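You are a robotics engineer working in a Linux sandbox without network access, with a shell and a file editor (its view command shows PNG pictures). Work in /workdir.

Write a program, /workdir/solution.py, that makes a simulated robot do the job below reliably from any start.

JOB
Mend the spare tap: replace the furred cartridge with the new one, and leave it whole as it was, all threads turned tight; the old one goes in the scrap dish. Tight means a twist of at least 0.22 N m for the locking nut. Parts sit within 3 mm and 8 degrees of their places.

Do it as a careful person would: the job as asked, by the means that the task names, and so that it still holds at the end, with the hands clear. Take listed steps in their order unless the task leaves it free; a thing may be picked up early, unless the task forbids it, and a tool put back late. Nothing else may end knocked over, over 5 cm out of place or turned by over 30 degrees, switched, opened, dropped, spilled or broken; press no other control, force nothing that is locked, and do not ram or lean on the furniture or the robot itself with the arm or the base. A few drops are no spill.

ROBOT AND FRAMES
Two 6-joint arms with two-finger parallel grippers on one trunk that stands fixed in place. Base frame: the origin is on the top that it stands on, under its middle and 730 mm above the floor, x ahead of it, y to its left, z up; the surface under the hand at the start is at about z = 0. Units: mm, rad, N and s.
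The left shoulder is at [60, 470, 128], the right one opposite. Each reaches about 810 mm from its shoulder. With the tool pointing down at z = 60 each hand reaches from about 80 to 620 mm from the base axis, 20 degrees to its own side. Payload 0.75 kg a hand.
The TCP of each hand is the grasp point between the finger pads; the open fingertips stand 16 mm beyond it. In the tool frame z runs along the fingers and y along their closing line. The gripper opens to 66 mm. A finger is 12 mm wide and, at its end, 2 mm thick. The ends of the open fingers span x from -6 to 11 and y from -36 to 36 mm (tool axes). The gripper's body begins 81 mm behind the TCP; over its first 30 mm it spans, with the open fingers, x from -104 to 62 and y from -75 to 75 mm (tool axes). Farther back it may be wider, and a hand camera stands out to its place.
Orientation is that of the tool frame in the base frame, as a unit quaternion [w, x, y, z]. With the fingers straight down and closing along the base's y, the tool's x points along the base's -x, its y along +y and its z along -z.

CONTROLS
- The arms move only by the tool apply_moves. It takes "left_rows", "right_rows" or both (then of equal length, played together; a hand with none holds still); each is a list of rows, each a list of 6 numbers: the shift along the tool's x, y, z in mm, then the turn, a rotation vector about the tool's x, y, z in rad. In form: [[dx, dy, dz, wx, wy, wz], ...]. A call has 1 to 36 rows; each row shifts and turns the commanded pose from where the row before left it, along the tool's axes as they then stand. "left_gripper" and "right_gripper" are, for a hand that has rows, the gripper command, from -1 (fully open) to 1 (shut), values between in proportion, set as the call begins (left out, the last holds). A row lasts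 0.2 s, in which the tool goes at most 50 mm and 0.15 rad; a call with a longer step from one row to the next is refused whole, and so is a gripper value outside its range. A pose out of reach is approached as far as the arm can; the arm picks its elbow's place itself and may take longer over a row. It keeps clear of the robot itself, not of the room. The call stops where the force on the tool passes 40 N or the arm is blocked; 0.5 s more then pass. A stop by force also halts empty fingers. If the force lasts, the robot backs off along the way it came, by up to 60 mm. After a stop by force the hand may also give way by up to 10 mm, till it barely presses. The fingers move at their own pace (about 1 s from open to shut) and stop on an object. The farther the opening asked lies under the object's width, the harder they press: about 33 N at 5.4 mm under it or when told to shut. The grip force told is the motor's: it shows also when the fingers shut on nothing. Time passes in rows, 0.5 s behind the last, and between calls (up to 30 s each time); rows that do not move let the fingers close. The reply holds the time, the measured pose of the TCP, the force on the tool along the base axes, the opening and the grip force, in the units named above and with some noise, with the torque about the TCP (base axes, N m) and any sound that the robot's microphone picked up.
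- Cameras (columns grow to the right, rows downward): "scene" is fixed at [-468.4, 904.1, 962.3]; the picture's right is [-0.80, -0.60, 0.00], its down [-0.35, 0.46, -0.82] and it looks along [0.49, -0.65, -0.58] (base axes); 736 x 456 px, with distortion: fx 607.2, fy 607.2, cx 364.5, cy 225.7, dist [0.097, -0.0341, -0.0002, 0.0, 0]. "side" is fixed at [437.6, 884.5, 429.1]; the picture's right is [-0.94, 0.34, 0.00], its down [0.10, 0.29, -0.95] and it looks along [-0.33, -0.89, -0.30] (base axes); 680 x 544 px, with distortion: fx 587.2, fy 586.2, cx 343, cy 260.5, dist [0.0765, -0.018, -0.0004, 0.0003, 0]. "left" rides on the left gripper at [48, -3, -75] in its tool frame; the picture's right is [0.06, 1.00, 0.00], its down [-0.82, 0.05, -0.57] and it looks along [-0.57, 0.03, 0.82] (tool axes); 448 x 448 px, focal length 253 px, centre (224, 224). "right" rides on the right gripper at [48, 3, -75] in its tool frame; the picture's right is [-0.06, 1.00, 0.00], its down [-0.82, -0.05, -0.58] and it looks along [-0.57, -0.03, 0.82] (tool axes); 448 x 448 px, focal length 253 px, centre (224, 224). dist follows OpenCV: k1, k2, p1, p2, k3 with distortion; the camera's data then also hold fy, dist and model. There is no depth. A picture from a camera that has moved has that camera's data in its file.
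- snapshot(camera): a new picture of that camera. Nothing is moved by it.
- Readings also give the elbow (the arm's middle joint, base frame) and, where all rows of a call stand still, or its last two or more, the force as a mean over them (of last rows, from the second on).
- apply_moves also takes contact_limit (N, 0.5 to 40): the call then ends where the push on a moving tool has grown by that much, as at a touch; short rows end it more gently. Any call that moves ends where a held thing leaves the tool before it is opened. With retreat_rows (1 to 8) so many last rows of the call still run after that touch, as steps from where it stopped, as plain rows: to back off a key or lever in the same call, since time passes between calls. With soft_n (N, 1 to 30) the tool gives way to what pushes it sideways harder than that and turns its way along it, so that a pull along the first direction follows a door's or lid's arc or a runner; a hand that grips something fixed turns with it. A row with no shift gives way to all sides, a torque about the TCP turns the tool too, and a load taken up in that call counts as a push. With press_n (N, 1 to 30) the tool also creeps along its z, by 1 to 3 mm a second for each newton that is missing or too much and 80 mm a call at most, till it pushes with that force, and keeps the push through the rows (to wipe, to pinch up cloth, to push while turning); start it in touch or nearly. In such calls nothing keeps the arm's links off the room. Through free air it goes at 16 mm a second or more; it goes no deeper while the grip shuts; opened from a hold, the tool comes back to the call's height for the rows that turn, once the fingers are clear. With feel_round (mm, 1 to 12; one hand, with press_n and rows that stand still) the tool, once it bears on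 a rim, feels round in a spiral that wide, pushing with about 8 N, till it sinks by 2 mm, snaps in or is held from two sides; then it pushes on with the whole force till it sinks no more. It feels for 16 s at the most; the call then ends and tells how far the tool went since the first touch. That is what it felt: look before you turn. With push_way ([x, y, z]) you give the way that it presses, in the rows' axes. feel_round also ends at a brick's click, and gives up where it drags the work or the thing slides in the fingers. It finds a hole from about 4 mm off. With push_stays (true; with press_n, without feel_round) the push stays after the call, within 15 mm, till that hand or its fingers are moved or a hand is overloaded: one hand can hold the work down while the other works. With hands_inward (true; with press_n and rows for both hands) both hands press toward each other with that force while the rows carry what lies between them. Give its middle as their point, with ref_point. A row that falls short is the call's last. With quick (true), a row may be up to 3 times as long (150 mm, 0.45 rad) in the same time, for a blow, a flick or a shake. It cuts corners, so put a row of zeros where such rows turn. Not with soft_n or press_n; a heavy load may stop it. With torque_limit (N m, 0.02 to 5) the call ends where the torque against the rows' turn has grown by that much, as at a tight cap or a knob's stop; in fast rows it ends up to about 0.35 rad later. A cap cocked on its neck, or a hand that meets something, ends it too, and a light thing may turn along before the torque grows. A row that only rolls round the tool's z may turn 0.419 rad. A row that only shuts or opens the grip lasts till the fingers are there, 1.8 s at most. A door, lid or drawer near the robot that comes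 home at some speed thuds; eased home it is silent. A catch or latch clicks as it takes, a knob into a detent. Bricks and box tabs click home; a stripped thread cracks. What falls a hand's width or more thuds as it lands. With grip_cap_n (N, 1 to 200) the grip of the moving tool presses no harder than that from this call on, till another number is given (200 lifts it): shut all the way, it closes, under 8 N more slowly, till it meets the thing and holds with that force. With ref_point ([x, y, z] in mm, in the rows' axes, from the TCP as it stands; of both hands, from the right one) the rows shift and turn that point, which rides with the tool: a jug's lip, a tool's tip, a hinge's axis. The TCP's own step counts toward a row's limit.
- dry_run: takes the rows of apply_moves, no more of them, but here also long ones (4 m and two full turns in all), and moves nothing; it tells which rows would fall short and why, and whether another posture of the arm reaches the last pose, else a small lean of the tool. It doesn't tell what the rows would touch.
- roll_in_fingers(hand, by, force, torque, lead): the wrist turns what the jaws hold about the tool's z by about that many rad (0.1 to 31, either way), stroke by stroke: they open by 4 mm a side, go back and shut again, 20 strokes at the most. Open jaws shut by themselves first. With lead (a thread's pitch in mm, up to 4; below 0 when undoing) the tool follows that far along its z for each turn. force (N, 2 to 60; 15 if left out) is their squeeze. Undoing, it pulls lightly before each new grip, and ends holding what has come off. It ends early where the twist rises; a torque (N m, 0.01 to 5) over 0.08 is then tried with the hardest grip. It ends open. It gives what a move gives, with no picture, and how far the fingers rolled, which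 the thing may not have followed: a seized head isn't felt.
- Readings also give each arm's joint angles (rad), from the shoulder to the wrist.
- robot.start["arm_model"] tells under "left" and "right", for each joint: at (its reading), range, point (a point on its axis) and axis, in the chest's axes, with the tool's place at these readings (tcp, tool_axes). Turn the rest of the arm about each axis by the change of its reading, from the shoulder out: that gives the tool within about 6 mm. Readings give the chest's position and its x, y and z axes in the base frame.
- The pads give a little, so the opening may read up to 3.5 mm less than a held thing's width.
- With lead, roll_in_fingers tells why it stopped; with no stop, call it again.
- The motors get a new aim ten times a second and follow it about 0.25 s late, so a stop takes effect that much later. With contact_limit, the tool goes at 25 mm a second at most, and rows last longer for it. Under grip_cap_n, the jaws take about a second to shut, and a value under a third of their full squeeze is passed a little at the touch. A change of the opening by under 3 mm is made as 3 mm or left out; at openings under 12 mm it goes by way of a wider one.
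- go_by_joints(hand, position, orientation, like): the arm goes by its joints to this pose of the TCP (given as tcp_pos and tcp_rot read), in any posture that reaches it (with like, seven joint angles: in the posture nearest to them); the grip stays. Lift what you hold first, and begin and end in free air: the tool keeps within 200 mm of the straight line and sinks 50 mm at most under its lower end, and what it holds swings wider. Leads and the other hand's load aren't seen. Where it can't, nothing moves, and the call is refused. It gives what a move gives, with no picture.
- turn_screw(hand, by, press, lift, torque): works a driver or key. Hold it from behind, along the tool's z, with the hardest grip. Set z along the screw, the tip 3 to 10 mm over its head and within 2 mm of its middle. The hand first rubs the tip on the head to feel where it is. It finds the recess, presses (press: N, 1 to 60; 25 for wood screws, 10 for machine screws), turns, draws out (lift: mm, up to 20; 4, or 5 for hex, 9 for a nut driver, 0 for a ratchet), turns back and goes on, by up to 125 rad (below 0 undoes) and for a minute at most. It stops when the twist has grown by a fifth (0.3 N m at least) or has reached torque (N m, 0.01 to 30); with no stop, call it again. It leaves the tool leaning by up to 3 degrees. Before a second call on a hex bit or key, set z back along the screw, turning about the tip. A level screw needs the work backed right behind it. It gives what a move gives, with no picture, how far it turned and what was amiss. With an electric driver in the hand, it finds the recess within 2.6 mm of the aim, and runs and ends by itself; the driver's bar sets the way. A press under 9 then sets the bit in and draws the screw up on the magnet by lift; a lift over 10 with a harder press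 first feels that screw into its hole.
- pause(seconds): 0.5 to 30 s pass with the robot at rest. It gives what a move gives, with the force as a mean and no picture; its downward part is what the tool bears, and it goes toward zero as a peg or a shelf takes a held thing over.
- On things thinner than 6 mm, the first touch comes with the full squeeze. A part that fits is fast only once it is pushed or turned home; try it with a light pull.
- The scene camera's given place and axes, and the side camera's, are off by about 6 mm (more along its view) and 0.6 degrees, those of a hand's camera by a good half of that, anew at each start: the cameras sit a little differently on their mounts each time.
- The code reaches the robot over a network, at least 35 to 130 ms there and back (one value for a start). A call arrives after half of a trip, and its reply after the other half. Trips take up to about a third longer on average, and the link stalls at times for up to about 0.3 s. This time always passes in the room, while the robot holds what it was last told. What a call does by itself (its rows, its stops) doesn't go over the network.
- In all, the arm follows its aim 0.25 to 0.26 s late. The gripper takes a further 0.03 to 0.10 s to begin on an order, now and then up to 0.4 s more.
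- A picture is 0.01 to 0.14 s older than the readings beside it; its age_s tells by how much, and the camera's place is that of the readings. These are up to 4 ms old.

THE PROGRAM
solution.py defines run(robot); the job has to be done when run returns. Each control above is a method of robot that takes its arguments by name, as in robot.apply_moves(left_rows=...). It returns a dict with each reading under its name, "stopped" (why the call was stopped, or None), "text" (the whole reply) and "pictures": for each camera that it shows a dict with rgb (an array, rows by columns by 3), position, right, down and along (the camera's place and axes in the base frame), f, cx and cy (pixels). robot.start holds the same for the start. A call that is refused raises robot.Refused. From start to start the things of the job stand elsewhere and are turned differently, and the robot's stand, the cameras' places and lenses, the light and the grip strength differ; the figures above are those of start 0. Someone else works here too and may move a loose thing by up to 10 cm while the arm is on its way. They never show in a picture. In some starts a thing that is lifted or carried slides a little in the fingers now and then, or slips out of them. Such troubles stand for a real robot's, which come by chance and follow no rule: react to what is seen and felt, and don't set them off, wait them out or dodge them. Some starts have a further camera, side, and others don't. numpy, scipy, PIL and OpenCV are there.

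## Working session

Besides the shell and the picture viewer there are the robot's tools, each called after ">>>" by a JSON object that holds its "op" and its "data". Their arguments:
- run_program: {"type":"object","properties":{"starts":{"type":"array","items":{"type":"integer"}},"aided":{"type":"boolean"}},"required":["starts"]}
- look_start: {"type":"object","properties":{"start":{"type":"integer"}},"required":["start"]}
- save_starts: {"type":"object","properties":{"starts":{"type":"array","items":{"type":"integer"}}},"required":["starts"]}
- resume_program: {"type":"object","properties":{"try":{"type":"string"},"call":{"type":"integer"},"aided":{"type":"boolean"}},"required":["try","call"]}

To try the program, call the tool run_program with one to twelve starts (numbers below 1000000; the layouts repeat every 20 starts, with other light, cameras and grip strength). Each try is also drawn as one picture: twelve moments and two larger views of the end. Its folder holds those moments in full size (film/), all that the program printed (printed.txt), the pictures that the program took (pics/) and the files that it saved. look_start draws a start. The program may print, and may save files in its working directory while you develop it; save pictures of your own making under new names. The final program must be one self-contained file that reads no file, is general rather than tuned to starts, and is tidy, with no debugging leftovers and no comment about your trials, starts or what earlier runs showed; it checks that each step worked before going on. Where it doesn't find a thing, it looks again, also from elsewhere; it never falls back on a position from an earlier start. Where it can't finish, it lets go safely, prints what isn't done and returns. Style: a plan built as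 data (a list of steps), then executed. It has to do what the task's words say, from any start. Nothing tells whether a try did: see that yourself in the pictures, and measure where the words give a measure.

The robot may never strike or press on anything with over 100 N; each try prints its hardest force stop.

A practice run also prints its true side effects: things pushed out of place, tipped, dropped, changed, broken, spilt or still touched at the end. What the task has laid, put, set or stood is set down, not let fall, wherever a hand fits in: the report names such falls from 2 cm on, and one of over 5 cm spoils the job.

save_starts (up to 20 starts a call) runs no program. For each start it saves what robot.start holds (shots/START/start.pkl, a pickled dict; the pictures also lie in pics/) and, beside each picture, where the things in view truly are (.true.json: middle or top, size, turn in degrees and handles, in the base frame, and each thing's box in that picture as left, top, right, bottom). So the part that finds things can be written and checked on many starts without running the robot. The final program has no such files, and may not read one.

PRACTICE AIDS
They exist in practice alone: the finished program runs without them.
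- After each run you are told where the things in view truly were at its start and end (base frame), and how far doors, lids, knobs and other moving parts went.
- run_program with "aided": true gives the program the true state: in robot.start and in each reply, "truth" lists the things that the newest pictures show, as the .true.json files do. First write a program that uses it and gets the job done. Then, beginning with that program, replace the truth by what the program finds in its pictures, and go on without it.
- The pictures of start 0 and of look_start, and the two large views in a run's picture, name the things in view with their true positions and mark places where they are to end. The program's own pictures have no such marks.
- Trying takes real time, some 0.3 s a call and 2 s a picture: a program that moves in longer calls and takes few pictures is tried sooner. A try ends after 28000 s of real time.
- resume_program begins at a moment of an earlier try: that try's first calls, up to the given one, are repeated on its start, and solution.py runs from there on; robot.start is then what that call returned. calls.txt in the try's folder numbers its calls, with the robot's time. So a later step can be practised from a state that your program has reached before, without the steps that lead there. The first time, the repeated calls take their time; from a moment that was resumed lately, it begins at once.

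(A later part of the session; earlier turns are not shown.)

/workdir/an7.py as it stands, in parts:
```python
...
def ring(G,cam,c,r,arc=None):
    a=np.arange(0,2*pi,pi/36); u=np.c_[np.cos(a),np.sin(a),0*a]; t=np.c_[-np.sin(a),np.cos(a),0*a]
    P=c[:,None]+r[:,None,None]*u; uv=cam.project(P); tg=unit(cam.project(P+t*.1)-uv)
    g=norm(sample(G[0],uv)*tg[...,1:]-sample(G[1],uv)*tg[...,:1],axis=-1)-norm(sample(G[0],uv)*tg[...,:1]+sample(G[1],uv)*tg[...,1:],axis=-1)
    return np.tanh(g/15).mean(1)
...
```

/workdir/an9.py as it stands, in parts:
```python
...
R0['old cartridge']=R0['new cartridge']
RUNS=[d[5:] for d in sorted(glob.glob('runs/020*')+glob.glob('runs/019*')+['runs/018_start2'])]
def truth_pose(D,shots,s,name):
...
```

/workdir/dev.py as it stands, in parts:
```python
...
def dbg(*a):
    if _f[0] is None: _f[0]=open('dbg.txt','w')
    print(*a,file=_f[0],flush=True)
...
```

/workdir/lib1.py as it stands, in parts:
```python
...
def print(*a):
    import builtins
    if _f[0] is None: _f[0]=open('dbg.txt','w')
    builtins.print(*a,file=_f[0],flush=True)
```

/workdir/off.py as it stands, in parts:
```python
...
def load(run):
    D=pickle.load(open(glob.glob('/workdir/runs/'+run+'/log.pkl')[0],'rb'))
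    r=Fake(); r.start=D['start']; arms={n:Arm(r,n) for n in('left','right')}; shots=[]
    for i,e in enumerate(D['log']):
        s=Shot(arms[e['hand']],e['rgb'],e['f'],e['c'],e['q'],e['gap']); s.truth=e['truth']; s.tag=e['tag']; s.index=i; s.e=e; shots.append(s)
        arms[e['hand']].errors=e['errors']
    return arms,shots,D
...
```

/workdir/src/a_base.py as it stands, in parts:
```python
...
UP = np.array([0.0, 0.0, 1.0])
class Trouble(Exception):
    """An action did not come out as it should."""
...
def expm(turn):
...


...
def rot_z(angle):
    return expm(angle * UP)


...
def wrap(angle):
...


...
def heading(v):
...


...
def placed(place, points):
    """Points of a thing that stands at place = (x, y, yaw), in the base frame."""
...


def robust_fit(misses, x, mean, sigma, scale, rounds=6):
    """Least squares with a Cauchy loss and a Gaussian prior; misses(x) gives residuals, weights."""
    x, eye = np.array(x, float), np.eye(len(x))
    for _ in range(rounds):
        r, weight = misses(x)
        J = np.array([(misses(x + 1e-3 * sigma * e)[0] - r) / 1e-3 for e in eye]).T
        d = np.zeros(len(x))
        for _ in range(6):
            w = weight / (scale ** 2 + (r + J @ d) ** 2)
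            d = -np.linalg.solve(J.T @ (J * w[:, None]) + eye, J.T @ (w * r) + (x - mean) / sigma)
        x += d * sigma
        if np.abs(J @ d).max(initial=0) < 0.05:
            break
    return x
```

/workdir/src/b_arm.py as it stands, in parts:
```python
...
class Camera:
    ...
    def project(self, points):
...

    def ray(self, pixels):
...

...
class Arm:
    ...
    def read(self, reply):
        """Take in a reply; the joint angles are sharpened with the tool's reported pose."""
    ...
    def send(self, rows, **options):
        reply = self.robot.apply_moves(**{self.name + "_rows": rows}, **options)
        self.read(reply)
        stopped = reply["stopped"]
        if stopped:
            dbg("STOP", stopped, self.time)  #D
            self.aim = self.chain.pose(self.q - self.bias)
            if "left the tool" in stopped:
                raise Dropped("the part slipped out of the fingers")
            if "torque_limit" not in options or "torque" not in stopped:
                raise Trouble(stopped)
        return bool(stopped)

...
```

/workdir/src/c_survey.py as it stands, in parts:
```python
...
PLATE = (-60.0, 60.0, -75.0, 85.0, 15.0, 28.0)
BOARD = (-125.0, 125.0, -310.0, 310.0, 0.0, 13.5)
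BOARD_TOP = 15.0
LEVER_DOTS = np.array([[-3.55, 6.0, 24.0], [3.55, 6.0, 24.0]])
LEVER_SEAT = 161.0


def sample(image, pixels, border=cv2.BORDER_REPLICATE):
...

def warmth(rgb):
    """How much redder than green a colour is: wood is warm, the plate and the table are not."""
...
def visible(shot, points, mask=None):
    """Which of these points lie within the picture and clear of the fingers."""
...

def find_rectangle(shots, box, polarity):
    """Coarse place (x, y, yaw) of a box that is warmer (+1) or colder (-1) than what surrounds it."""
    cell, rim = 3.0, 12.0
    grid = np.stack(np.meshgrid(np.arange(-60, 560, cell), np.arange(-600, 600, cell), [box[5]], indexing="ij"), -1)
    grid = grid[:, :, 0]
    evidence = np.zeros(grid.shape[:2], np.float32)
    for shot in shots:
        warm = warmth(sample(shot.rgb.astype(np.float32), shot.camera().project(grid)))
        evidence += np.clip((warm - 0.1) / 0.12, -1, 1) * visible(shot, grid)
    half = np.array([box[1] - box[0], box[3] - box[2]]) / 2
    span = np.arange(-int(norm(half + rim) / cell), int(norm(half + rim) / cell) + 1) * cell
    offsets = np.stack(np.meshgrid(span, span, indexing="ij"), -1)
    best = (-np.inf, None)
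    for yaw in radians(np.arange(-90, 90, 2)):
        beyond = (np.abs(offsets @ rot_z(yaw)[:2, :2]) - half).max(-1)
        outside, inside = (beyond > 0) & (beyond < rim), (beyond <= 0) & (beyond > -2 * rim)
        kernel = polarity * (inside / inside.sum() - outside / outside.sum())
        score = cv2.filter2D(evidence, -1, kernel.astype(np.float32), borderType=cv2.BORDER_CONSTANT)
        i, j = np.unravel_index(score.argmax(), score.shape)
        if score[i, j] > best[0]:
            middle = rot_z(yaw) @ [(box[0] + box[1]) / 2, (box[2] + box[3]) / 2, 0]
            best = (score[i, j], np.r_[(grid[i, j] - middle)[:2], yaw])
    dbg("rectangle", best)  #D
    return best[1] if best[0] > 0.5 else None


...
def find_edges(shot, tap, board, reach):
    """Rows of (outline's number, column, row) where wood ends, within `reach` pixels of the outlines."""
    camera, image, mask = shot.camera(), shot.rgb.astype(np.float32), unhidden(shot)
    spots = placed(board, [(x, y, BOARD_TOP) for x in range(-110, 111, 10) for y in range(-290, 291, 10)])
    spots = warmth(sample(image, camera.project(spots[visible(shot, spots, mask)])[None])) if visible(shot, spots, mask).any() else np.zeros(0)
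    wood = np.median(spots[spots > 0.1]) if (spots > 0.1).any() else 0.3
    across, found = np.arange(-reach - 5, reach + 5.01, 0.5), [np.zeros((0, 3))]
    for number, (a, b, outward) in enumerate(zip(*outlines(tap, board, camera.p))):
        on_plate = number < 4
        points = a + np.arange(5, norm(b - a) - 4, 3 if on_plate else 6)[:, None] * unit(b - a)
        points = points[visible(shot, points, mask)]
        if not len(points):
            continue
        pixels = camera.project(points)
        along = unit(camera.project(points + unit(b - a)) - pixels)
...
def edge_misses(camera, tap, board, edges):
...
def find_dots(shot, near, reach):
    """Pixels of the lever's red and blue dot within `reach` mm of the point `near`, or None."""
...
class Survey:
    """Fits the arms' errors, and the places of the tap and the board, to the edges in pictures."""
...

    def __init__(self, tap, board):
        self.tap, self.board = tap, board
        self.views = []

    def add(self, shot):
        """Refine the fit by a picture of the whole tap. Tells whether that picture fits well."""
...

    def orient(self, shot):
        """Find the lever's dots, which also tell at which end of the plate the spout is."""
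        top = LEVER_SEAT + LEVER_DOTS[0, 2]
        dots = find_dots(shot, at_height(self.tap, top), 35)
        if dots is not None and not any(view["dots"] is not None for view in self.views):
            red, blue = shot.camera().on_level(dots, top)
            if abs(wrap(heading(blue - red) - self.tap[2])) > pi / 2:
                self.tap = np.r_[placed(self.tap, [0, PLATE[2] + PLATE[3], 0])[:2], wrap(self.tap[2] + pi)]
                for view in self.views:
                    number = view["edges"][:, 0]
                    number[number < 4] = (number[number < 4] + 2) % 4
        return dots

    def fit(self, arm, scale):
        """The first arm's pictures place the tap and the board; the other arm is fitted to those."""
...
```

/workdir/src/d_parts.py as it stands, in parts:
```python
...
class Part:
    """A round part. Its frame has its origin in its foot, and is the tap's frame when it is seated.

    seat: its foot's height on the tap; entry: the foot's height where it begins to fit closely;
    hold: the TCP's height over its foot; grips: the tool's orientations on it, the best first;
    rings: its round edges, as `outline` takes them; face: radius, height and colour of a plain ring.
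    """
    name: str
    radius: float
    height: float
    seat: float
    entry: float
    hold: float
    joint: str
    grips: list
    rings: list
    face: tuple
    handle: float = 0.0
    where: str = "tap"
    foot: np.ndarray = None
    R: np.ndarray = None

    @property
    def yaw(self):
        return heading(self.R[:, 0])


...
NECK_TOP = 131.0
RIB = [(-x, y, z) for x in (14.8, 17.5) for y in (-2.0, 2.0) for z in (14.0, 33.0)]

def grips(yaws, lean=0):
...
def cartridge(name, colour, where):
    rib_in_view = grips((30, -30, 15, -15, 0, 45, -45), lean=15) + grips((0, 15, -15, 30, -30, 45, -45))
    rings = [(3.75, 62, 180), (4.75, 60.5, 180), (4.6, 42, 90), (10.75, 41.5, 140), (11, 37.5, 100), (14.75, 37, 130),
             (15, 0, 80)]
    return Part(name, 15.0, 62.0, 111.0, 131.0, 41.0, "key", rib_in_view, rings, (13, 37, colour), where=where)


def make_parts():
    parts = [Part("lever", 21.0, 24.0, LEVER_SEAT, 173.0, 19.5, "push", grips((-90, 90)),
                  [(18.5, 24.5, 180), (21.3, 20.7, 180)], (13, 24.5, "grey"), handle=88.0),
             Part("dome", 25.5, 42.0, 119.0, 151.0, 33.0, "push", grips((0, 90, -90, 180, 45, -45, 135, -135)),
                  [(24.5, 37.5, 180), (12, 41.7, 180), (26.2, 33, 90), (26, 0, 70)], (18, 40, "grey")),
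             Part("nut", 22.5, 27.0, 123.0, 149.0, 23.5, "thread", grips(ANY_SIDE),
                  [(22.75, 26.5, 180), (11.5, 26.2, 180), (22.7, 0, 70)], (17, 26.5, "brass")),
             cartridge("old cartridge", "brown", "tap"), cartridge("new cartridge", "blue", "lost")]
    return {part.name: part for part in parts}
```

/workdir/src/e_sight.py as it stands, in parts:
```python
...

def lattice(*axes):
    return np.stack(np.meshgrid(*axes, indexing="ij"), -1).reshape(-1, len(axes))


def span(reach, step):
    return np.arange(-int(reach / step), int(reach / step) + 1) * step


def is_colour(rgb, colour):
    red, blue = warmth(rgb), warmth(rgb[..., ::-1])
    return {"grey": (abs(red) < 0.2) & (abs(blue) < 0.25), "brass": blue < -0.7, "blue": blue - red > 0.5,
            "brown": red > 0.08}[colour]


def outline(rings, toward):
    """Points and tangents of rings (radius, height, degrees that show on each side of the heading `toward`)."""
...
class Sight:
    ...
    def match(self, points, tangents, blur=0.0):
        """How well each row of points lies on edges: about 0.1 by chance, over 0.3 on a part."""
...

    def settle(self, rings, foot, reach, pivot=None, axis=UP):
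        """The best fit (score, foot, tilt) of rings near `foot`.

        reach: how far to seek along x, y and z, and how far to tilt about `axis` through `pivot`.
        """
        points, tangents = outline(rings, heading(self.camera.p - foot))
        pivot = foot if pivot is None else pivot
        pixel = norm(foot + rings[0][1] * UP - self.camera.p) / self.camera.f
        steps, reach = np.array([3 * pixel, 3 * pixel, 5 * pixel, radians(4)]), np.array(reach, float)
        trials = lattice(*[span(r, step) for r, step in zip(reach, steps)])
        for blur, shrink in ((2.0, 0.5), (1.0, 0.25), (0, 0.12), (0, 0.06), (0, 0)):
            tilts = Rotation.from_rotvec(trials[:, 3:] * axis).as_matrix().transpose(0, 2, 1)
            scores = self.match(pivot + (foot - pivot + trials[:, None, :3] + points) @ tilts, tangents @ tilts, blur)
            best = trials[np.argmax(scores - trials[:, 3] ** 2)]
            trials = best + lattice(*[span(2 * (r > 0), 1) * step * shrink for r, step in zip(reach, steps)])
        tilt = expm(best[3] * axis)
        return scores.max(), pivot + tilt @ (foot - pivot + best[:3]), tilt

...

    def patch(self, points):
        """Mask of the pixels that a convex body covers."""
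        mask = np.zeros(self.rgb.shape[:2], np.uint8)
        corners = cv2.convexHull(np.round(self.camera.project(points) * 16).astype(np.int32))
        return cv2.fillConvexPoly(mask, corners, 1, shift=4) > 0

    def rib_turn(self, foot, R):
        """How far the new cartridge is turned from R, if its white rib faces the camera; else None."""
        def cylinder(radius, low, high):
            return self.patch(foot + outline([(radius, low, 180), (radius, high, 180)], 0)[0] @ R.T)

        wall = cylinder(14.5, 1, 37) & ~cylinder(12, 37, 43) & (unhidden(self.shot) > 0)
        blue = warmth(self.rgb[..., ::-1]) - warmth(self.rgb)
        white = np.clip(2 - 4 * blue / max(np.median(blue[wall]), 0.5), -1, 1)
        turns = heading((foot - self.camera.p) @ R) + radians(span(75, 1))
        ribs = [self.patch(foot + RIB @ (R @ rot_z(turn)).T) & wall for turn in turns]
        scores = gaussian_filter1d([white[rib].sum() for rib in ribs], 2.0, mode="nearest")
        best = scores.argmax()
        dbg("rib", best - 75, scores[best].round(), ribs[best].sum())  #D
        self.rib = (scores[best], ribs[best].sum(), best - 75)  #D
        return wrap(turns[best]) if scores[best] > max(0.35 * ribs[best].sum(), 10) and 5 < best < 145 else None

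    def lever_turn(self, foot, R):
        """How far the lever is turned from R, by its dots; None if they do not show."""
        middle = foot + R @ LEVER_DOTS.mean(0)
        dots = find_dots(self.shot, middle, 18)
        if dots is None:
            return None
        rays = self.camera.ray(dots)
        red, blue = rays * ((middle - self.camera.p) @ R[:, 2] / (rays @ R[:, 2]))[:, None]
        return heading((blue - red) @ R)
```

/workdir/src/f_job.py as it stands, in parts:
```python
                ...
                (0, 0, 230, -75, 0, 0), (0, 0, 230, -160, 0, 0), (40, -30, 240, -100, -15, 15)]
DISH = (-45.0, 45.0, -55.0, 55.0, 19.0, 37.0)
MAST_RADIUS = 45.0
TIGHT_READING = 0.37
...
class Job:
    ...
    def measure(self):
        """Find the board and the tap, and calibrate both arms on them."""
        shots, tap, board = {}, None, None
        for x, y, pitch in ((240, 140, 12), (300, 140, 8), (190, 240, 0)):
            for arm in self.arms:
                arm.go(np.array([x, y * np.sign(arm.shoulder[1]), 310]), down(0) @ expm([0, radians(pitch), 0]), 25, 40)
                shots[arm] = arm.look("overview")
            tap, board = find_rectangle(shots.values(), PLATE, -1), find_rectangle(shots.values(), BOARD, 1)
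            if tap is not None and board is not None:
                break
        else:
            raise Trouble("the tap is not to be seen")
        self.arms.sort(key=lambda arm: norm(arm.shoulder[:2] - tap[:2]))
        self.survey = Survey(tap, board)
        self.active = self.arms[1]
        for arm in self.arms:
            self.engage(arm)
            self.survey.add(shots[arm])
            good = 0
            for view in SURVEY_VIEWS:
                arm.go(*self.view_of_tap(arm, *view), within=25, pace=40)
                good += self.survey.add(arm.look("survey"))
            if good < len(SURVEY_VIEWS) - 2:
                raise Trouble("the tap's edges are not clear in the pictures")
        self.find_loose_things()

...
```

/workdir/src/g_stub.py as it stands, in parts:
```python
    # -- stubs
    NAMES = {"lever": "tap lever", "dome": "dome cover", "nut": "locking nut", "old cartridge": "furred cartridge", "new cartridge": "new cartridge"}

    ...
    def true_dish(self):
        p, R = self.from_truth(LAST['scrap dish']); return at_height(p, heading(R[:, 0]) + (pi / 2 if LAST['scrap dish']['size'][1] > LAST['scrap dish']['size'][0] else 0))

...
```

```bash
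cd /workdir && mkdir -p old && cp -r src old/src_020 && git init -q 2>/dev/null; python3 - <<'EOF'
def edit(path):
    global s; s=open(path).read()
def rep(a,b):
    global s
    assert a in s,a
    s=s.replace(a,b)
def between(a,b,new):
    global s
    i=s.index(a); j=s.index(b,i) if b else len(s); s=s[:i]+new+s[j:]

edit('src/a_base.py')
rep('def robust_fit(','''def span(reach, step):
    return np.arange(-int(reach / step), int(reach / step) + 1) * step


def lattice(*axes):
    return np.stack(np.meshgrid(*axes, indexing="ij"), -1).reshape(-1, len(axes))


def robust_fit(''')
open('src/a_base.py','w').write(s)

edit('src/b_arm.py')
rep('''        reply = self.robot.apply_moves(**{self.name + "_rows": rows}, **options)
''','''        try:
            reply = self.robot.apply_moves(**{self.name + "_rows": rows}, **options)
        except self.robot.Refused as refusal:
            raise Trouble(f"a move was refused: {refusal}") from refusal
''')
open('src/b_arm.py','w').write(s)

edit('src/c_survey.py')
rep("BOARD_TOP = 15.0\n","BOARD_TOP = 15.0\nDISH = (-45.0, 45.0, -55.0, 55.0, 19.0, 37.0)\n")
between('def find_rectangle','    half = np.array','''def find_rectangle(shots, box, limit, polarity):
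    """Coarse place (x, y, yaw) of a box whose warmth is over (+1) or under (-1) a limit, unlike its ground's."""
    cell, rim = 3.0, 12.0
    xs, ys = np.arange(-60, 560, cell), np.arange(-600, 600, cell)
    grid = lattice(xs, ys, [box[5]]).reshape(len(xs), len(ys), 3)
    evidence = np.zeros(grid.shape[:2], np.float32)
    for shot in shots:
        warm = warmth(sample(shot.rgb.astype(np.float32), shot.camera().project(grid)))
        evidence += np.clip((warm - limit) / 0.12, -1, 1) * visible(shot, grid)
    evidence = np.clip(evidence, -1, 1)
''')
between('    span = np.arange','    best = (-np.inf','''    steps = span(norm(half + rim), cell)
    offsets = lattice(steps, steps).reshape(len(steps), len(steps), 2)
''')
between('    spots = placed(board','    across, found','''    spots = placed(tap, lattice(span(150, 10), span(250, 10), [BOARD_TOP]))
    warm = warmth(sample(image, camera.project(spots)[None]))[0][visible(shot, spots, mask)]
    wood = np.median(warm[warm > WOOD]) if (warm > WOOD).any() else 0.3
''')
rep("LEVER_SEAT = 161.0\n","LEVER_SEAT = 161.0\nWOOD, RED = 0.1, 0.8\n")
rep('''    def __init__(self, tap, board):
        self.tap, self.board = tap, board
        self.views = []
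''','''    def __init__(self, tap):
        self.tap, self.board = tap, np.array([-1e4, 0, 0])  # the board stays out of sight till it is found
        self.views = []
''')
rep('''    def orient(self, shot):''','''    def add_board(self):
        """Find the board in the pictures so far, and take its edges into the fit."""
        shots = [view["shot"] for view in self.views]
        self.board = find_rectangle(shots, BOARD, WOOD, 1)
        if self.board is None:
            raise Trouble("the board is not to be seen")
        for reach in (20, 8, 3):
            for view in self.views:
                view["edges"] = find_edges(view["shot"], self.tap, self.board, reach)
            self.fit(shots[0].arm, max(0.3, reach / 10))
        dbg("board", self.board * [1, 1, 57.3], self.tap * [1, 1, 57.3])  #D

    def follow(self, shot):
        """Place the tap anew by its plate's edges in one picture. Tells whether they show clearly."""
        camera, tap = shot.camera(), self.tap
        for reach in (12, 3):
            edges = find_edges(shot, tap, self.board, reach)
            edges = edges[edges[:, 0] < 4]
            tap = robust_fit(lambda x: (edge_misses(camera, x, self.board, edges), 0.1),
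                             tap, self.tap, np.array([3, 3, 0.03]), reach / 8)
        clear = (np.abs(edge_misses(camera, tap, self.board, edges)) < 1).sum() >= 20
        dbg("follow", len(edges), (np.abs(edge_misses(camera, tap, self.board, edges)) < 1).sum(), (tap - self.tap) * [1, 1, 57.3])  #D
        if clear:
            self.tap = tap
        return clear

    def orient(self, shot):''')
open('src/c_survey.py','w').write(s)

edit('src/d_parts.py')
rep("RIB = [(-x, y, z) for x in (14.8, 17.5) for y in (-2.0, 2.0) for z in (14.0, 33.0)]","RIB = lattice((-14.8, -18.0), (-2.3, 2.3), (13.0, 34.0))")
rep("0, 45, -45), lean=15) + grips((0, 15, -15, 30, -30, 45, -45))","0, 40, -40), lean=15) + grips((0, 15, -15, 30, -30, 40, -40))")
rep("(13, 37, colour)","(13.5, 35, 110, colour)"); rep('(13, 24.5, "grey")','(13, 24.5, 180, "grey")'); rep('(18, 40, "grey")','(18, 40, 180, "grey")'); rep('(17, 26.5, "brass")','(17, 26.5, 180, "brass")')
rep("[(18.5, 24.5, 180), (21.3, 20.7, 180)]","[(18.4, 24.5, 180), (21.3, 20.7, 180)]")
rep("face: radius, height and colour of a plain ring.","face: such a ring on a plain face, and its colour.")
open('src/d_parts.py','w').write(s)

edit('src/e_sight.py')
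between('def lattice','def is_colour','')
between('    def settle','    def patch','''    def settle(self, rings, foot, R, reach, pivot=None, axis=UP):
        """The best fit (score, foot, orientation) of rings near a pose.

        reach: how far to seek along x, y and z, and how far to tilt about `axis` through `pivot`.
        """
        points, tangents = (rows @ R.T for rows in outline(rings, heading((self.camera.p - foot) @ R)))
        pivot = foot if pivot is None else pivot
        pixel = norm(foot + rings[0][1] * R[:, 2] - self.camera.p) / self.camera.f
        steps = (3 * pixel, 3 * pixel, 5 * pixel, radians(4))
        trials = lattice(*[span(far, step) for far, step in zip(reach, steps)])
        for blur, shrink in ((2.0, 0.5), (1.0, 0.25), (0, 0.12), (0, 0.06), (0, 0)):
            tilts = Rotation.from_rotvec(-trials[:, 3:] * axis).as_matrix()
            scores = self.match(pivot + (foot - pivot + trials[:, None, :3] + points) @ tilts, tangents @ tilts, blur)
            best = trials[np.argmax(scores - 3 * trials[:, 3] ** 2)]
            trials = best + lattice(*[span(2 * (far > 0), 1) * step * shrink for far, step in zip(reach, steps)])
        tilt = expm(best[3] * axis)
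        return scores.max(), pivot + tilt @ (foot - pivot + best[:3]), tilt @ R

    def find(self, part, feet):
        """Where a part stands, at or close by one of these places; None if it is not seen there."""
        feet = feet[visible(self.shot, feet + part.face[1] * UP)]
        if len(feet):
            toward = heading(self.camera.p - feet.mean(0))
            pixels = self.camera.project(feet[:, None] + outline([part.face[:3]], toward)[0][::5])
            feet = feet[is_colour(sample(self.rgb, pixels), part.face[3]).mean(1) > 0.4]
        if not len(feet):
            return None
        points, tangents = outline([ring for ring in part.rings if ring[2] > 120], toward)
        scores, fits = self.match(feet[:, None] + points[::2], tangents[::2], 1.2), []
        for _ in range(3):
            foot = feet[scores.argmax()]
            fits.append(self.settle(part.rings, foot, np.eye(3), (3, 3, 0, 0))[:2])
            scores[norm(feet - foot, axis=1) < 6] = -1
        score, foot = max(fits, key=lambda fit: fit[0])
        self.score, self.foot = score, foot  #D
        dbg("find", self.shot.index, part.name, round(score, 2), foot)  #D
        return foot if score > CLEAR else None

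''')
rep("def is_colour","CLEAR = 0.26\n\n\ndef is_colour")
between('    def lever_turn',None,'''    def lever_pose(self, foot, R):
        """The lever's pose by its dots, if they show near the pose that is given; else None."""
        dots = find_dots(self.shot, foot + LEVER_DOTS[0, 2] * R[:, 2], 18)
        if dots is None:
            return None
        rays = self.camera.ray(dots)
        rays /= -(rays @ R[:, 2])[:, None]
        red, blue = self.camera.p + rays * norm(LEVER_DOTS[1] - LEVER_DOTS[0]) / norm(rays[1] - rays[0])
        R = R @ rot_z(heading((blue - red) @ R))
        return red - R @ LEVER_DOTS[0], R

    def orientation(self, part, foot, R):
        """R, turned about the part's axis as its marks show; None where these are not to be seen."""
        if part.handle:
            pose = self.lever_pose(foot, R)
            return None if pose is None else pose[1]
        if part.face[3] == "blue":
            turn = self.rib_turn(foot, R)
            return None if turn is None else R @ rot_z(turn)
        return R


''')
rep("        self.rib = (scores[best], ribs[best].sum(), best - 75)  #D\n","")
open('src/e_sight.py','w').write(s)
EOF
git rm -q --cached -r . 2>/dev/null; rm -rf .git; mv src/g_stub.py old/
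cat > an13.py <<'EOF'
from off import *
RUNS=[d[5:] for d in sorted(glob.glob('runs/020*')+glob.glob('runs/019*')+glob.glob('runs/018*')+glob.glob('runs/015*'))] if len(sys.argv)<2 else sys.argv[1:]
for run in RUNS:
    try: arms,shots,D=load(run)
    except Exception as e: continue
    old={n:a.errors.copy() for n,a in arms.items()}
    for a in arms.values(): a.errors=np.zeros(15)
    ov=[s for s in shots if s.tag=='overview']; t0=time.time()
    if not ov: continue
    tap=find_rectangle(ov,PLATE,WOOD,-1); S=Survey(tap); good=[]
    for k,a in enumerate(sorted(arms.values(),key=lambda a:norm(a.shoulder[:2]-tap[:2]))):
        good.append(sum(S.add(s) for s in shots if s.arm is a and s.tag in('overview','survey')))
        if k==0: S.add_board()
    med=[np.median(abs(edge_misses(v['shot'].camera(),S.tap,S.board,v['edges']))) for v in S.views]
    dish=find_rectangle([v['shot'] for v in S.views],DISH,RED,1)
    T={}
    for s in shots[:16]: T.update(s.truth)
    print(run,good,'tap',S.tap*[1,1,57.3],'board',(S.board-S.tap)[:2]@rot_z(S.tap[2])[:2,:2],'med %.2f %.2f'%(np.mean(med),max(med)),'dots',sum(v['dots'] is not None for v in S.views),'dish',dish if dish is None or not T else np.r_[(dish-S.tap)[:2]@rot_z(S.tap[2])[:2,:2]-np.subtract(T['scrap dish']['centre'],T['dome cover']['centre'])[:2],np.degrees(wrap(2*(dish[2]-S.tap[2]-radians(T['scrap dish']['yaw'])))/2)],'%.0fs'%(time.time()-t0))
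EOF
python3 - <<'EOF'
s=open('/workdir/src/f_job.py').read()
s=s.replace("DISH = (-45.0, 45.0, -55.0, 55.0, 19.0, 37.0)\n","")
open('/workdir/src/f_job.py','w').write(s)
EOF
python3 build.py dev t_full.py; python3 an13.py
```

```text
018_start1 [8, 8] tap [247.4  43.6  -0.5] board [50.1  9.5] med 0.20 0.44 dots 16 dish [-0.7  2.9 -0.5] 6s
018_start10 [8, 8] tap [193.  -53.    0.5] board [50.  10.7] med 0.20 0.68 dots 15 dish [-1.   4.3  1.5] 6s
018_start2 [8, 8] tap [138.6  43.1  -0.7] board [50.4  9.8] med 0.19 0.30 dots 15 dish [-0.8  2.8  0.7] 6s
018_start7 [8, 8] tap [192.1  40.4  -1.2] board [50.2 10. ] med 0.15 0.22 dots 15 dish [-1.5  5.5  1.2] 6s
019_start1 [8, 8] tap [247.6  43.1  -0.5] board [50.1  9.5] med 0.19 0.39 dots 16 dish [ 2.2  3.4 -0.5] 6s
019_start10 [8, 8] tap [192.6 -53.5   0.4] board [50.1 10.8] med 0.16 0.24 dots 15 dish [-0.1  4.7  1.6] 6s
019_start23 [8, 8] tap [239.3  41.2  -0.6] board [50.1  9.2] med 0.23 0.39 dots 16 dish [0.9 4.4 2.6] 6s
019_start7 [8, 8] tap [192.1  40.1  -1.1] board [50.2  9.7] med 0.15 0.24 dots 15 dish [-1.8  2.8  1.1] 6s
020_start21 [8, 8] tap [246.8  41.9  -0.6] board [50.1  9.4] med 0.22 0.44 dots 15 dish [0.2 4.5 1.6] 6s
020_start22 [8, 8] tap [139.   42.5  -0.7] board [50.5  9.8] med 0.20 0.36 dots 15 dish [-1.4  3.4  0.7] 7s
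020_start25 [8, 8] tap [196.3  48.1   0.5] board [50.  10.1] med 0.20 0.29 dots 15 dish [-0.2  3.9 -0.5] 6s
020_start27 [8, 8] tap [192.3  40.5  -1.1] board [50.1  9.9] med 0.19 0.36 dots 15 dish [-2.3  5.4  1.1] 6s
020_start29 [8, 8] tap [207.4  48.1   0.4] board [50.3  9.7] med 0.20 0.54 dots 15 dish [-0.4  3.5  0.6] 7s
020_start31 [8, 8] tap [136.8  42.3  -0.4] board [50.3  9.9] med 0.18 0.48 dots 14 dish [0.6 4.6 0.4] 6s
020_start33 [8, 8] tap [144.2  44.6  -0.1] board [50.1  9.8] med 0.24 0.57 dots 13 dish [0.4 4.4 0.1] 6s
020_start39 [8, 8] tap [197.8 -59.   -0.6] board [50.  10.5] med 0.16 0.28 dots 15 dish [-0.5  3.   0.6] 6s
```

```bash
cd /workdir && ls && wc -l src/* && cat src/a_base.py src/b_arm.py
```

```text
__pycache__
an1.py
an10.py
an11.py
an12.py
an13.py
an2.py
an3.py
an4.py
an5.py
an6.py
an7.py
an8.py
an9.py
build.py
cal.pkl
core.py
d.sh
dev.py
e.sh
lib0.py
lib1.py
mont.py
off.py
old
pics
prog.py
r1.py
r2.py
r3.py
resume.pkl
runs
shots
show.py
show2.py
solution.py
src
start0
t_full.py
t_survey.py
v
vis0.py
   94 src/a_base.py
  280 src/b_arm.py
  238 src/c_survey.py
   58 src/d_parts.py
  119 src/e_sight.py
  365 src/f_job.py
   12 src/h_plan.py
 1166 total
"""Mend the spare tap: strip it, swap its cartridge and build it up again.

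Lengths are in mm and angles in rad. The hands' cameras first calibrate the arms on the edges of
the board and of the tap's base plate; every part is then looked at before it is gripped or fitted.
"""
from dataclasses import dataclass

import cv2
import numpy as np
from numpy import pi, radians
from numpy.linalg import norm
from scipy.ndimage import gaussian_filter1d
from scipy.spatial.transform import Rotation

UP = np.array([0.0, 0.0, 1.0])


class Trouble(Exception):
    """An action did not come out as it should."""


class Dropped(Trouble):
    """The fingers have lost the part that they held."""


# ---------------------------------------------------------------- geometry

def expm(turn):
    return cv2.Rodrigues(np.asarray(turn, float))[0]


def logm(R):
    return Rotation.from_matrix(R).as_rotvec()


def rot_z(angle):
    return expm(angle * UP)


def down(yaw):
    """The tool pointing straight down, its camera looking along the heading `yaw`."""
    return rot_z(yaw) @ np.diag([-1.0, 1.0, -1.0])


def wrap(angle):
    return (angle + pi) % (2 * pi) - pi


def unit(v):
    return v / np.maximum(norm(v, axis=-1, keepdims=True), 1e-9)


def heading(v):
    return np.arctan2(v[1], v[0])


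def at_height(p, z):
    return np.array([p[0], p[1], z], float)


def nearest_rotation(M):
    u, _, v = np.linalg.svd(M)
    return u @ v


def placed(place, points):
    """Points of a thing that stands at place = (x, y, yaw), in the base frame."""
    return np.asarray(points, float) @ rot_z(place[2]).T + at_height(place, 0)


def span(reach, step):
    return np.arange(-int(reach / step), int(reach / step) + 1) * step


def lattice(*axes):
    return np.stack(np.meshgrid(*axes, indexing="ij"), -1).reshape(-1, len(axes))


def robust_fit(misses, x, mean, sigma, scale, rounds=6):
    """Least squares with a Cauchy loss and a Gaussian prior; misses(x) gives residuals, weights."""
    x, eye = np.array(x, float), np.eye(len(x))
    for _ in range(rounds):
        r, weight = misses(x)
        J = np.array([(misses(x + 1e-3 * sigma * e)[0] - r) / 1e-3 for e in eye]).T
        d = np.zeros(len(x))
        for _ in range(6):
            w = weight / (scale ** 2 + (r + J @ d) ** 2)
            d = -np.linalg.solve(J.T @ (J * w[:, None]) + eye, J.T @ (w * r) + (x - mean) / sigma)
        x += d * sigma
        if np.abs(J @ d).max(initial=0) < 0.05:
            break
    return x


# ---------------------------------------------------------------- the arms

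JOINTS = [0, 1, 3, 4, 5, 6]
CAMERA_MOUNTS = {"left": ([48.0, -2.8, -74.7], [-0.48996, -0.46196, 1.45941]),
                 "right": ([48.0, 2.8, -74.7], [-0.46880, -0.49822, 1.57424])}


class Chain:
    """Forward and inverse kinematics of one arm."""

    def __init__(self, model, chest):
        self.rest = np.array(model["at"])[JOINTS]
        self.points = np.array(model["point"])[JOINTS] + chest
        self.axes = unit(np.array(model["axis"])[JOINTS])
        self.range = np.array(model["range"])[JOINTS]
        self.tcp = np.array(model["tcp"]) + chest
        self.tool = nearest_rotation(np.array(model["tool_axes"]).T)

    def state(self, q):
        """The tool's position and orientation, and the joints' axes and points."""
        R, t, axes, points = np.eye(3), np.zeros(3), [], []
        for axis, point, turn in zip(self.axes, self.points, q - self.rest):
            axes.append(R @ axis)
            points.append(R @ point + t)
            M = expm(axes[-1] * turn)
            R, t = M @ R, M @ (t - points[-1]) + points[-1]
        return R @ self.tcp + t, R @ self.tool, np.array(axes), np.array(points)

    def pose(self, q):
        return self.state(q)[:2]

    def linearised(self, q):
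        p, R, axes, points = self.state(q)
        return p, R, np.vstack([np.cross(axes, p - points).T, axes.T])

    def joints(self, p, R, seed):
        """The joint angles near `seed` for a pose, and whether they reach it."""
        q = np.array(seed, float)
        offset = self.pose(q)[1].T @ R
        q[5] += np.arctan2(offset[1, 0], offset[0, 0]) * np.sign(self.axes[5] @ self.tool[:, 2])
        for _ in range(40):
            at, turned, J = self.linearised(q)
            miss = np.r_[p - at, 200 * logm(R @ turned.T)]
            if norm(miss) < 2e-3:
                break
            J[3:] *= 200
            d = np.linalg.solve(J.T @ J + np.eye(6), J.T @ miss)
            q += d * min(1, 0.3 / np.abs(d).max())
            q[2] = max(q[2], 0.02)
        q[5] = wrap(q[5])
        return q, norm(miss) < 0.1


@dataclass(eq=False)
class Camera:
    p: np.ndarray
    R: np.ndarray
    f: float
    centre: np.ndarray

    def project(self, points):
        d = (np.asarray(points, float) - self.p) @ self.R
        return d[..., :2] / np.maximum(d[..., 2:], 1) * self.f + self.centre

    def ray(self, pixels):
        xy = (np.asarray(pixels, float) - self.centre) / self.f
        return np.concatenate([xy, np.ones_like(xy[..., :1])], -1) @ self.R.T

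    def on_level(self, pixels, z):
        d = self.ray(pixels)
        return self.p + d * (z - self.p[2]) / d[..., 2:]


@dataclass(eq=False)
class Shot:
    """A picture of a hand's camera, with the joint angles and the opening at which it was taken."""
    arm: "Arm"
    rgb: np.ndarray
    f: float
    centre: np.ndarray
    q: np.ndarray
    gap: float

    def camera(self, errors=None):
        errors = self.arm.errors if errors is None else errors
        p, R = self.arm.pose_at(self.q, errors)
        seat, turn = self.arm.mount
        return Camera(p + R @ (seat + errors[6:9]), R @ expm(errors[9:12]) @ turn, self.f, self.centre)


class Arm:
    """One arm, steered in calibrated coordinates with its joints' sag and friction fed forward.

    errors holds six joint offsets, the camera's shift and turn on its mount, and the base's shift.
    lag holds each joint's sag and half its dead band, both learnt while the arm moves.
    """
    SAG = np.array([0, -18, -7, 0, 1, 0]) * 1e-3
    BAND = np.array([3.5, 16, 7.5, 1, 3.5, 2]) * 1e-3
    STILL = np.array([0.6, 0.6, 0.8, 2, 1.5, 2]) * 1e-3
    OPENING = 66.0

    def __init__(self, robot, name):
        self.robot, self.name = robot, name
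        chest = np.round(robot.start["chest position"][2]) * UP
        self.chain = Chain(robot.start["arm_model"][name], chest)
        self.shoulder = self.chain.points[1]
        self.mount = np.array(CAMERA_MOUNTS[name][0]), expm(CAMERA_MOUNTS[name][1])
        self.errors = np.zeros(15)
        self.bias, self.biases = np.zeros(6), []
        self.lag = np.c_[self.SAG, self.BAND]
        self.doubt = np.array([np.diag([b / 2 + 1e-3, b / 4 + 5e-4]) ** 2 for b in self.BAND])
        self.heard = ""
        self.held = None
        self.read(robot.start)
        self.aim = self.chain.pose(self.q)

    def read(self, reply):
        """Take in a reply; the joint angles are sharpened with the tool's reported pose."""
        w, x, y, z = reply[self.name + "_tcp_rot"]
        q = np.array(reply[self.name + "_joint angles"])[JOINTS]
        p, R, J = self.chain.linearised(q)
        weight = np.repeat([1 / 0.15, 1 / 8e-4], 3)
        turn = logm(Rotation.from_quat([x, y, z, w]).as_matrix() @ R.T)
        miss, J = np.r_[reply[self.name + "_tcp_pos"] - p, turn] * weight, J * weight[:, None]
        self.q = q + self.bias + np.linalg.solve(J.T @ J + np.eye(6) / 7e-4 ** 2, J.T @ miss)
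        self.force = np.array(reply[self.name + "_ft_force"])
        self.twist = reply[self.name + "_moment"][2]
        self.gap = reply[self.name + "_finger_gap"]
        self.heard += str(reply.get("heard") or "")
        self.time = reply["time"]  #D
        if reply.get("heard"): dbg("   heard", reply["heard"], reply["time"])  #D

    def pose_at(self, q, errors=None):
        errors = self.errors if errors is None else errors
        p, R = self.chain.pose(q + errors[:6])
        return p + errors[12:], R

    @property
    def p(self):
        return self.pose_at(self.q)[0]

    @property
    def R(self):
        return self.pose_at(self.q)[1]

    def solve(self, p, R, seed=None):
        """Joint angles for a pose, or None where it is out of reach."""
        seed = self.q if seed is None else seed
        q, reached = self.chain.joints(p - self.errors[12:], R, seed + self.errors[:6])
        q -= self.errors[:6]
        low, high = self.chain.range.T
        return q if reached and (q > low + 0.04).all() and (q < high - 0.04).all() else None

    def ease(self, p, R):
        """How easily a pose is reached: 1 with the elbow well bent, 0 or less at the arm's limit."""
        q = self.solve(p, R)
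        if q is None or abs(q[5]) > self.chain.range[5, 1] - 0.1:
            return -1.0
        return min((q[2] - 0.4) / 0.35, 1.0)

    def send(self, rows, **options):
        try:
            reply = self.robot.apply_moves(**{self.name + "_rows": rows}, **options)
        except self.robot.Refused as refusal:
            raise Trouble(f"a move was refused: {refusal}") from refusal
        self.read(reply)
        stopped = reply["stopped"]
        if stopped:
            dbg("STOP", stopped, self.time)  #D
            self.aim = self.chain.pose(self.q - self.bias)
            if "left the tool" in stopped:
                raise Dropped("the part slipped out of the fingers")
            if "torque_limit" not in options or "torque" not in stopped:
                raise Trouble(stopped)
        return bool(stopped)

    def play(self, aims, **options):
        """Lead the motors through a list of joint aims. True if a torque limit cut that short."""
        poses = [self.aim]
        for q in aims:
            (p0, R0), (p, R) = poses[-1], self.chain.pose(q)
            turn = logm(R0.T @ R)
            n = int(max(norm(p - p0) / 48, norm(turn) / 0.145)) + 1
            poses += [(p0 + (p - p0) * k / n, R0 @ expm(turn * k / n)) for k in range(1, n + 1)]
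        rows = [np.r_[R0.T @ (p - p0), logm(R0.T @ R)].tolist() for (p0, R0), (p, R) in zip(poses, poses[1:])]
        for first in range(0, len(rows), 36):
            self.aim = poses[min(first + 36, len(rows))]
            if self.send(rows[first:first + 36], **options):
                return True
        return False

    def path(self, start, p, R, pace, turn_pace=0.13):
        """Joint angles along the straight line from the posture `start` to a pose."""
        goal = self.solve(p, R, start)
        if goal is None:
            raise Trouble("a pose is out of reach")
        p0, R0 = self.pose_at(start)
        turn = max(norm(logm(R @ R0.T)), abs(goal[5] - start[5]))
        n = int(max(norm(p - p0) / pace, turn / turn_pace)) + 1
        shares = np.arange(1, n) / n
        if norm(p - p0) / n > 8:
            shares = np.r_[shares, 1 - 0.4 / n, 1 - 0.12 / n]
        postures = []
        for share in shares:
            seed = start + share * (goal - start)
            q = self.solve(p0 + share * (p - p0), self.pose_at(seed)[1], seed)
            postures.append(seed if q is None else q)
        return postures + [goal]

    def step(self, p, R, pace=30, via=(), learn=True):
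        """One move along straight lines, each joint leaning into its friction the way it turns."""
        postures = [self.q]
        for pose in (*via, (p, R)):
            postures += self.path(postures[-1], *pose, pace)
        anchor, way, aims = self.q.copy(), np.zeros(6), []
        for q in postures[1:]:
            moving = np.abs(q - anchor) > self.STILL
            way[moving], anchor[moving] = np.sign(q - anchor)[moving], q[moving]
            aims.append(q + self.lag[:, 0] + way * self.lag[:, 1])
        self.play(aims + aims[-1:] * 2 + [postures[-1] + self.lag[:, 0]])
        distance = np.abs(postures[-1] - postures[0])[1:3].sum()
        log_step(self, postures, aims, way, learn)  #D
        for j, doubt in enumerate(self.doubt):
            doubt += np.diag([(1.3 * distance * self.BAND[j]) ** 2 + 1e-7, 1e-8])
            if way[j] and learn:
                H = np.array([1, way[j]])
                gain = doubt @ H / (H @ doubt @ H + 1.2e-3 ** 2)
                self.lag[j] += gain * (aims[-1][j] - self.q[j] - H @ self.lag[j])
                doubt -= np.outer(gain, H @ doubt)

    def go(self, p, R, within=3.0, pace=30, via=()):
        """Move through free air to a pose, correcting till it is met. Height counts for half."""
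        for _ in range(5):
            self.step(p, R, pace, via)
            via = ()
            if norm((p - self.p) * [1, 1, 0.5]) < within and norm(logm(R @ self.R.T)) < 0.01 * within:
                break
        dbg(self.name[0], "t", self.time, "n", _ + 1, "to", p, "e", p - self.p, np.degrees(logm(R @ self.R.T)), "F", self.force, "gap", self.gap)  #D

    def bear(self, give):
        """Bear up or down as a spring would that is stretched by `give` mm; 0 makes the arm limp."""
        lever = self.chain.linearised(self.q)[2][2]
        friction = np.clip(lever / 100, -1, 1) * self.lag[:, 1] * np.clip(give / 2, -1, 1)
        push = friction + give * lever / (lever @ lever)
        shares = (0.3, 0.6, 0.85, 1, 1) if abs(give) > 2 else (1,)
        self.play([self.q + self.lag[:, 0] + share * push for share in shares])
        dbg("bear", give, "at", self.p, "F", self.force, "gap", self.gap)  #D

    def roll(self, angle, pace=0.4, **options):
        """Roll the tool, counterclockwise as seen from above. True if a torque limit ended that."""
        n = int(abs(angle) / pace) + 1
        for rows in np.array_split(np.arange(n), n // 37 + 1):
            self.aim = self.aim[0], self.aim[1] @ rot_z(-angle * len(rows) / n)
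            if self.send([[0.0] * 5 + [-angle / n]] * len(rows), **options):
                return True
        return False

    def open_to(self, gap):
        self.send([[0.0] * 6] * 2, **{self.name + "_gripper": 1 - 2 * min(gap / self.OPENING, 1)})

    def shut(self):
        self.open_to(0)
        dbg("shut", self.gap, "p", self.p, "F", self.force)  #D

    def look(self, tag=""):
        """A picture. Its camera's place, which is steadier than the readings, trims their bias."""
        reply = self.robot.snapshot(camera=self.name)
        picture = reply["pictures"][self.name]
        R = nearest_rotation(np.c_[picture["right"], picture["down"], picture["along"]]) @ self.mount[1].T
        q = self.chain.joints(picture["position"] - R @ self.mount[0], R, self.q)[0]
        self.biases.append(q - self.q + self.bias)
        change = np.median(self.biases, axis=0) - self.bias
        self.bias, self.q = self.bias + change, self.q + change
        self.lag[:, 0] -= change
        centre = np.array([picture["cx"], picture["cy"]]) - 0.5
        shot = Shot(self, picture["rgb"], picture["f"], centre, q, self.gap)
        log_shot(shot, reply, tag)  #D
        return shot
```

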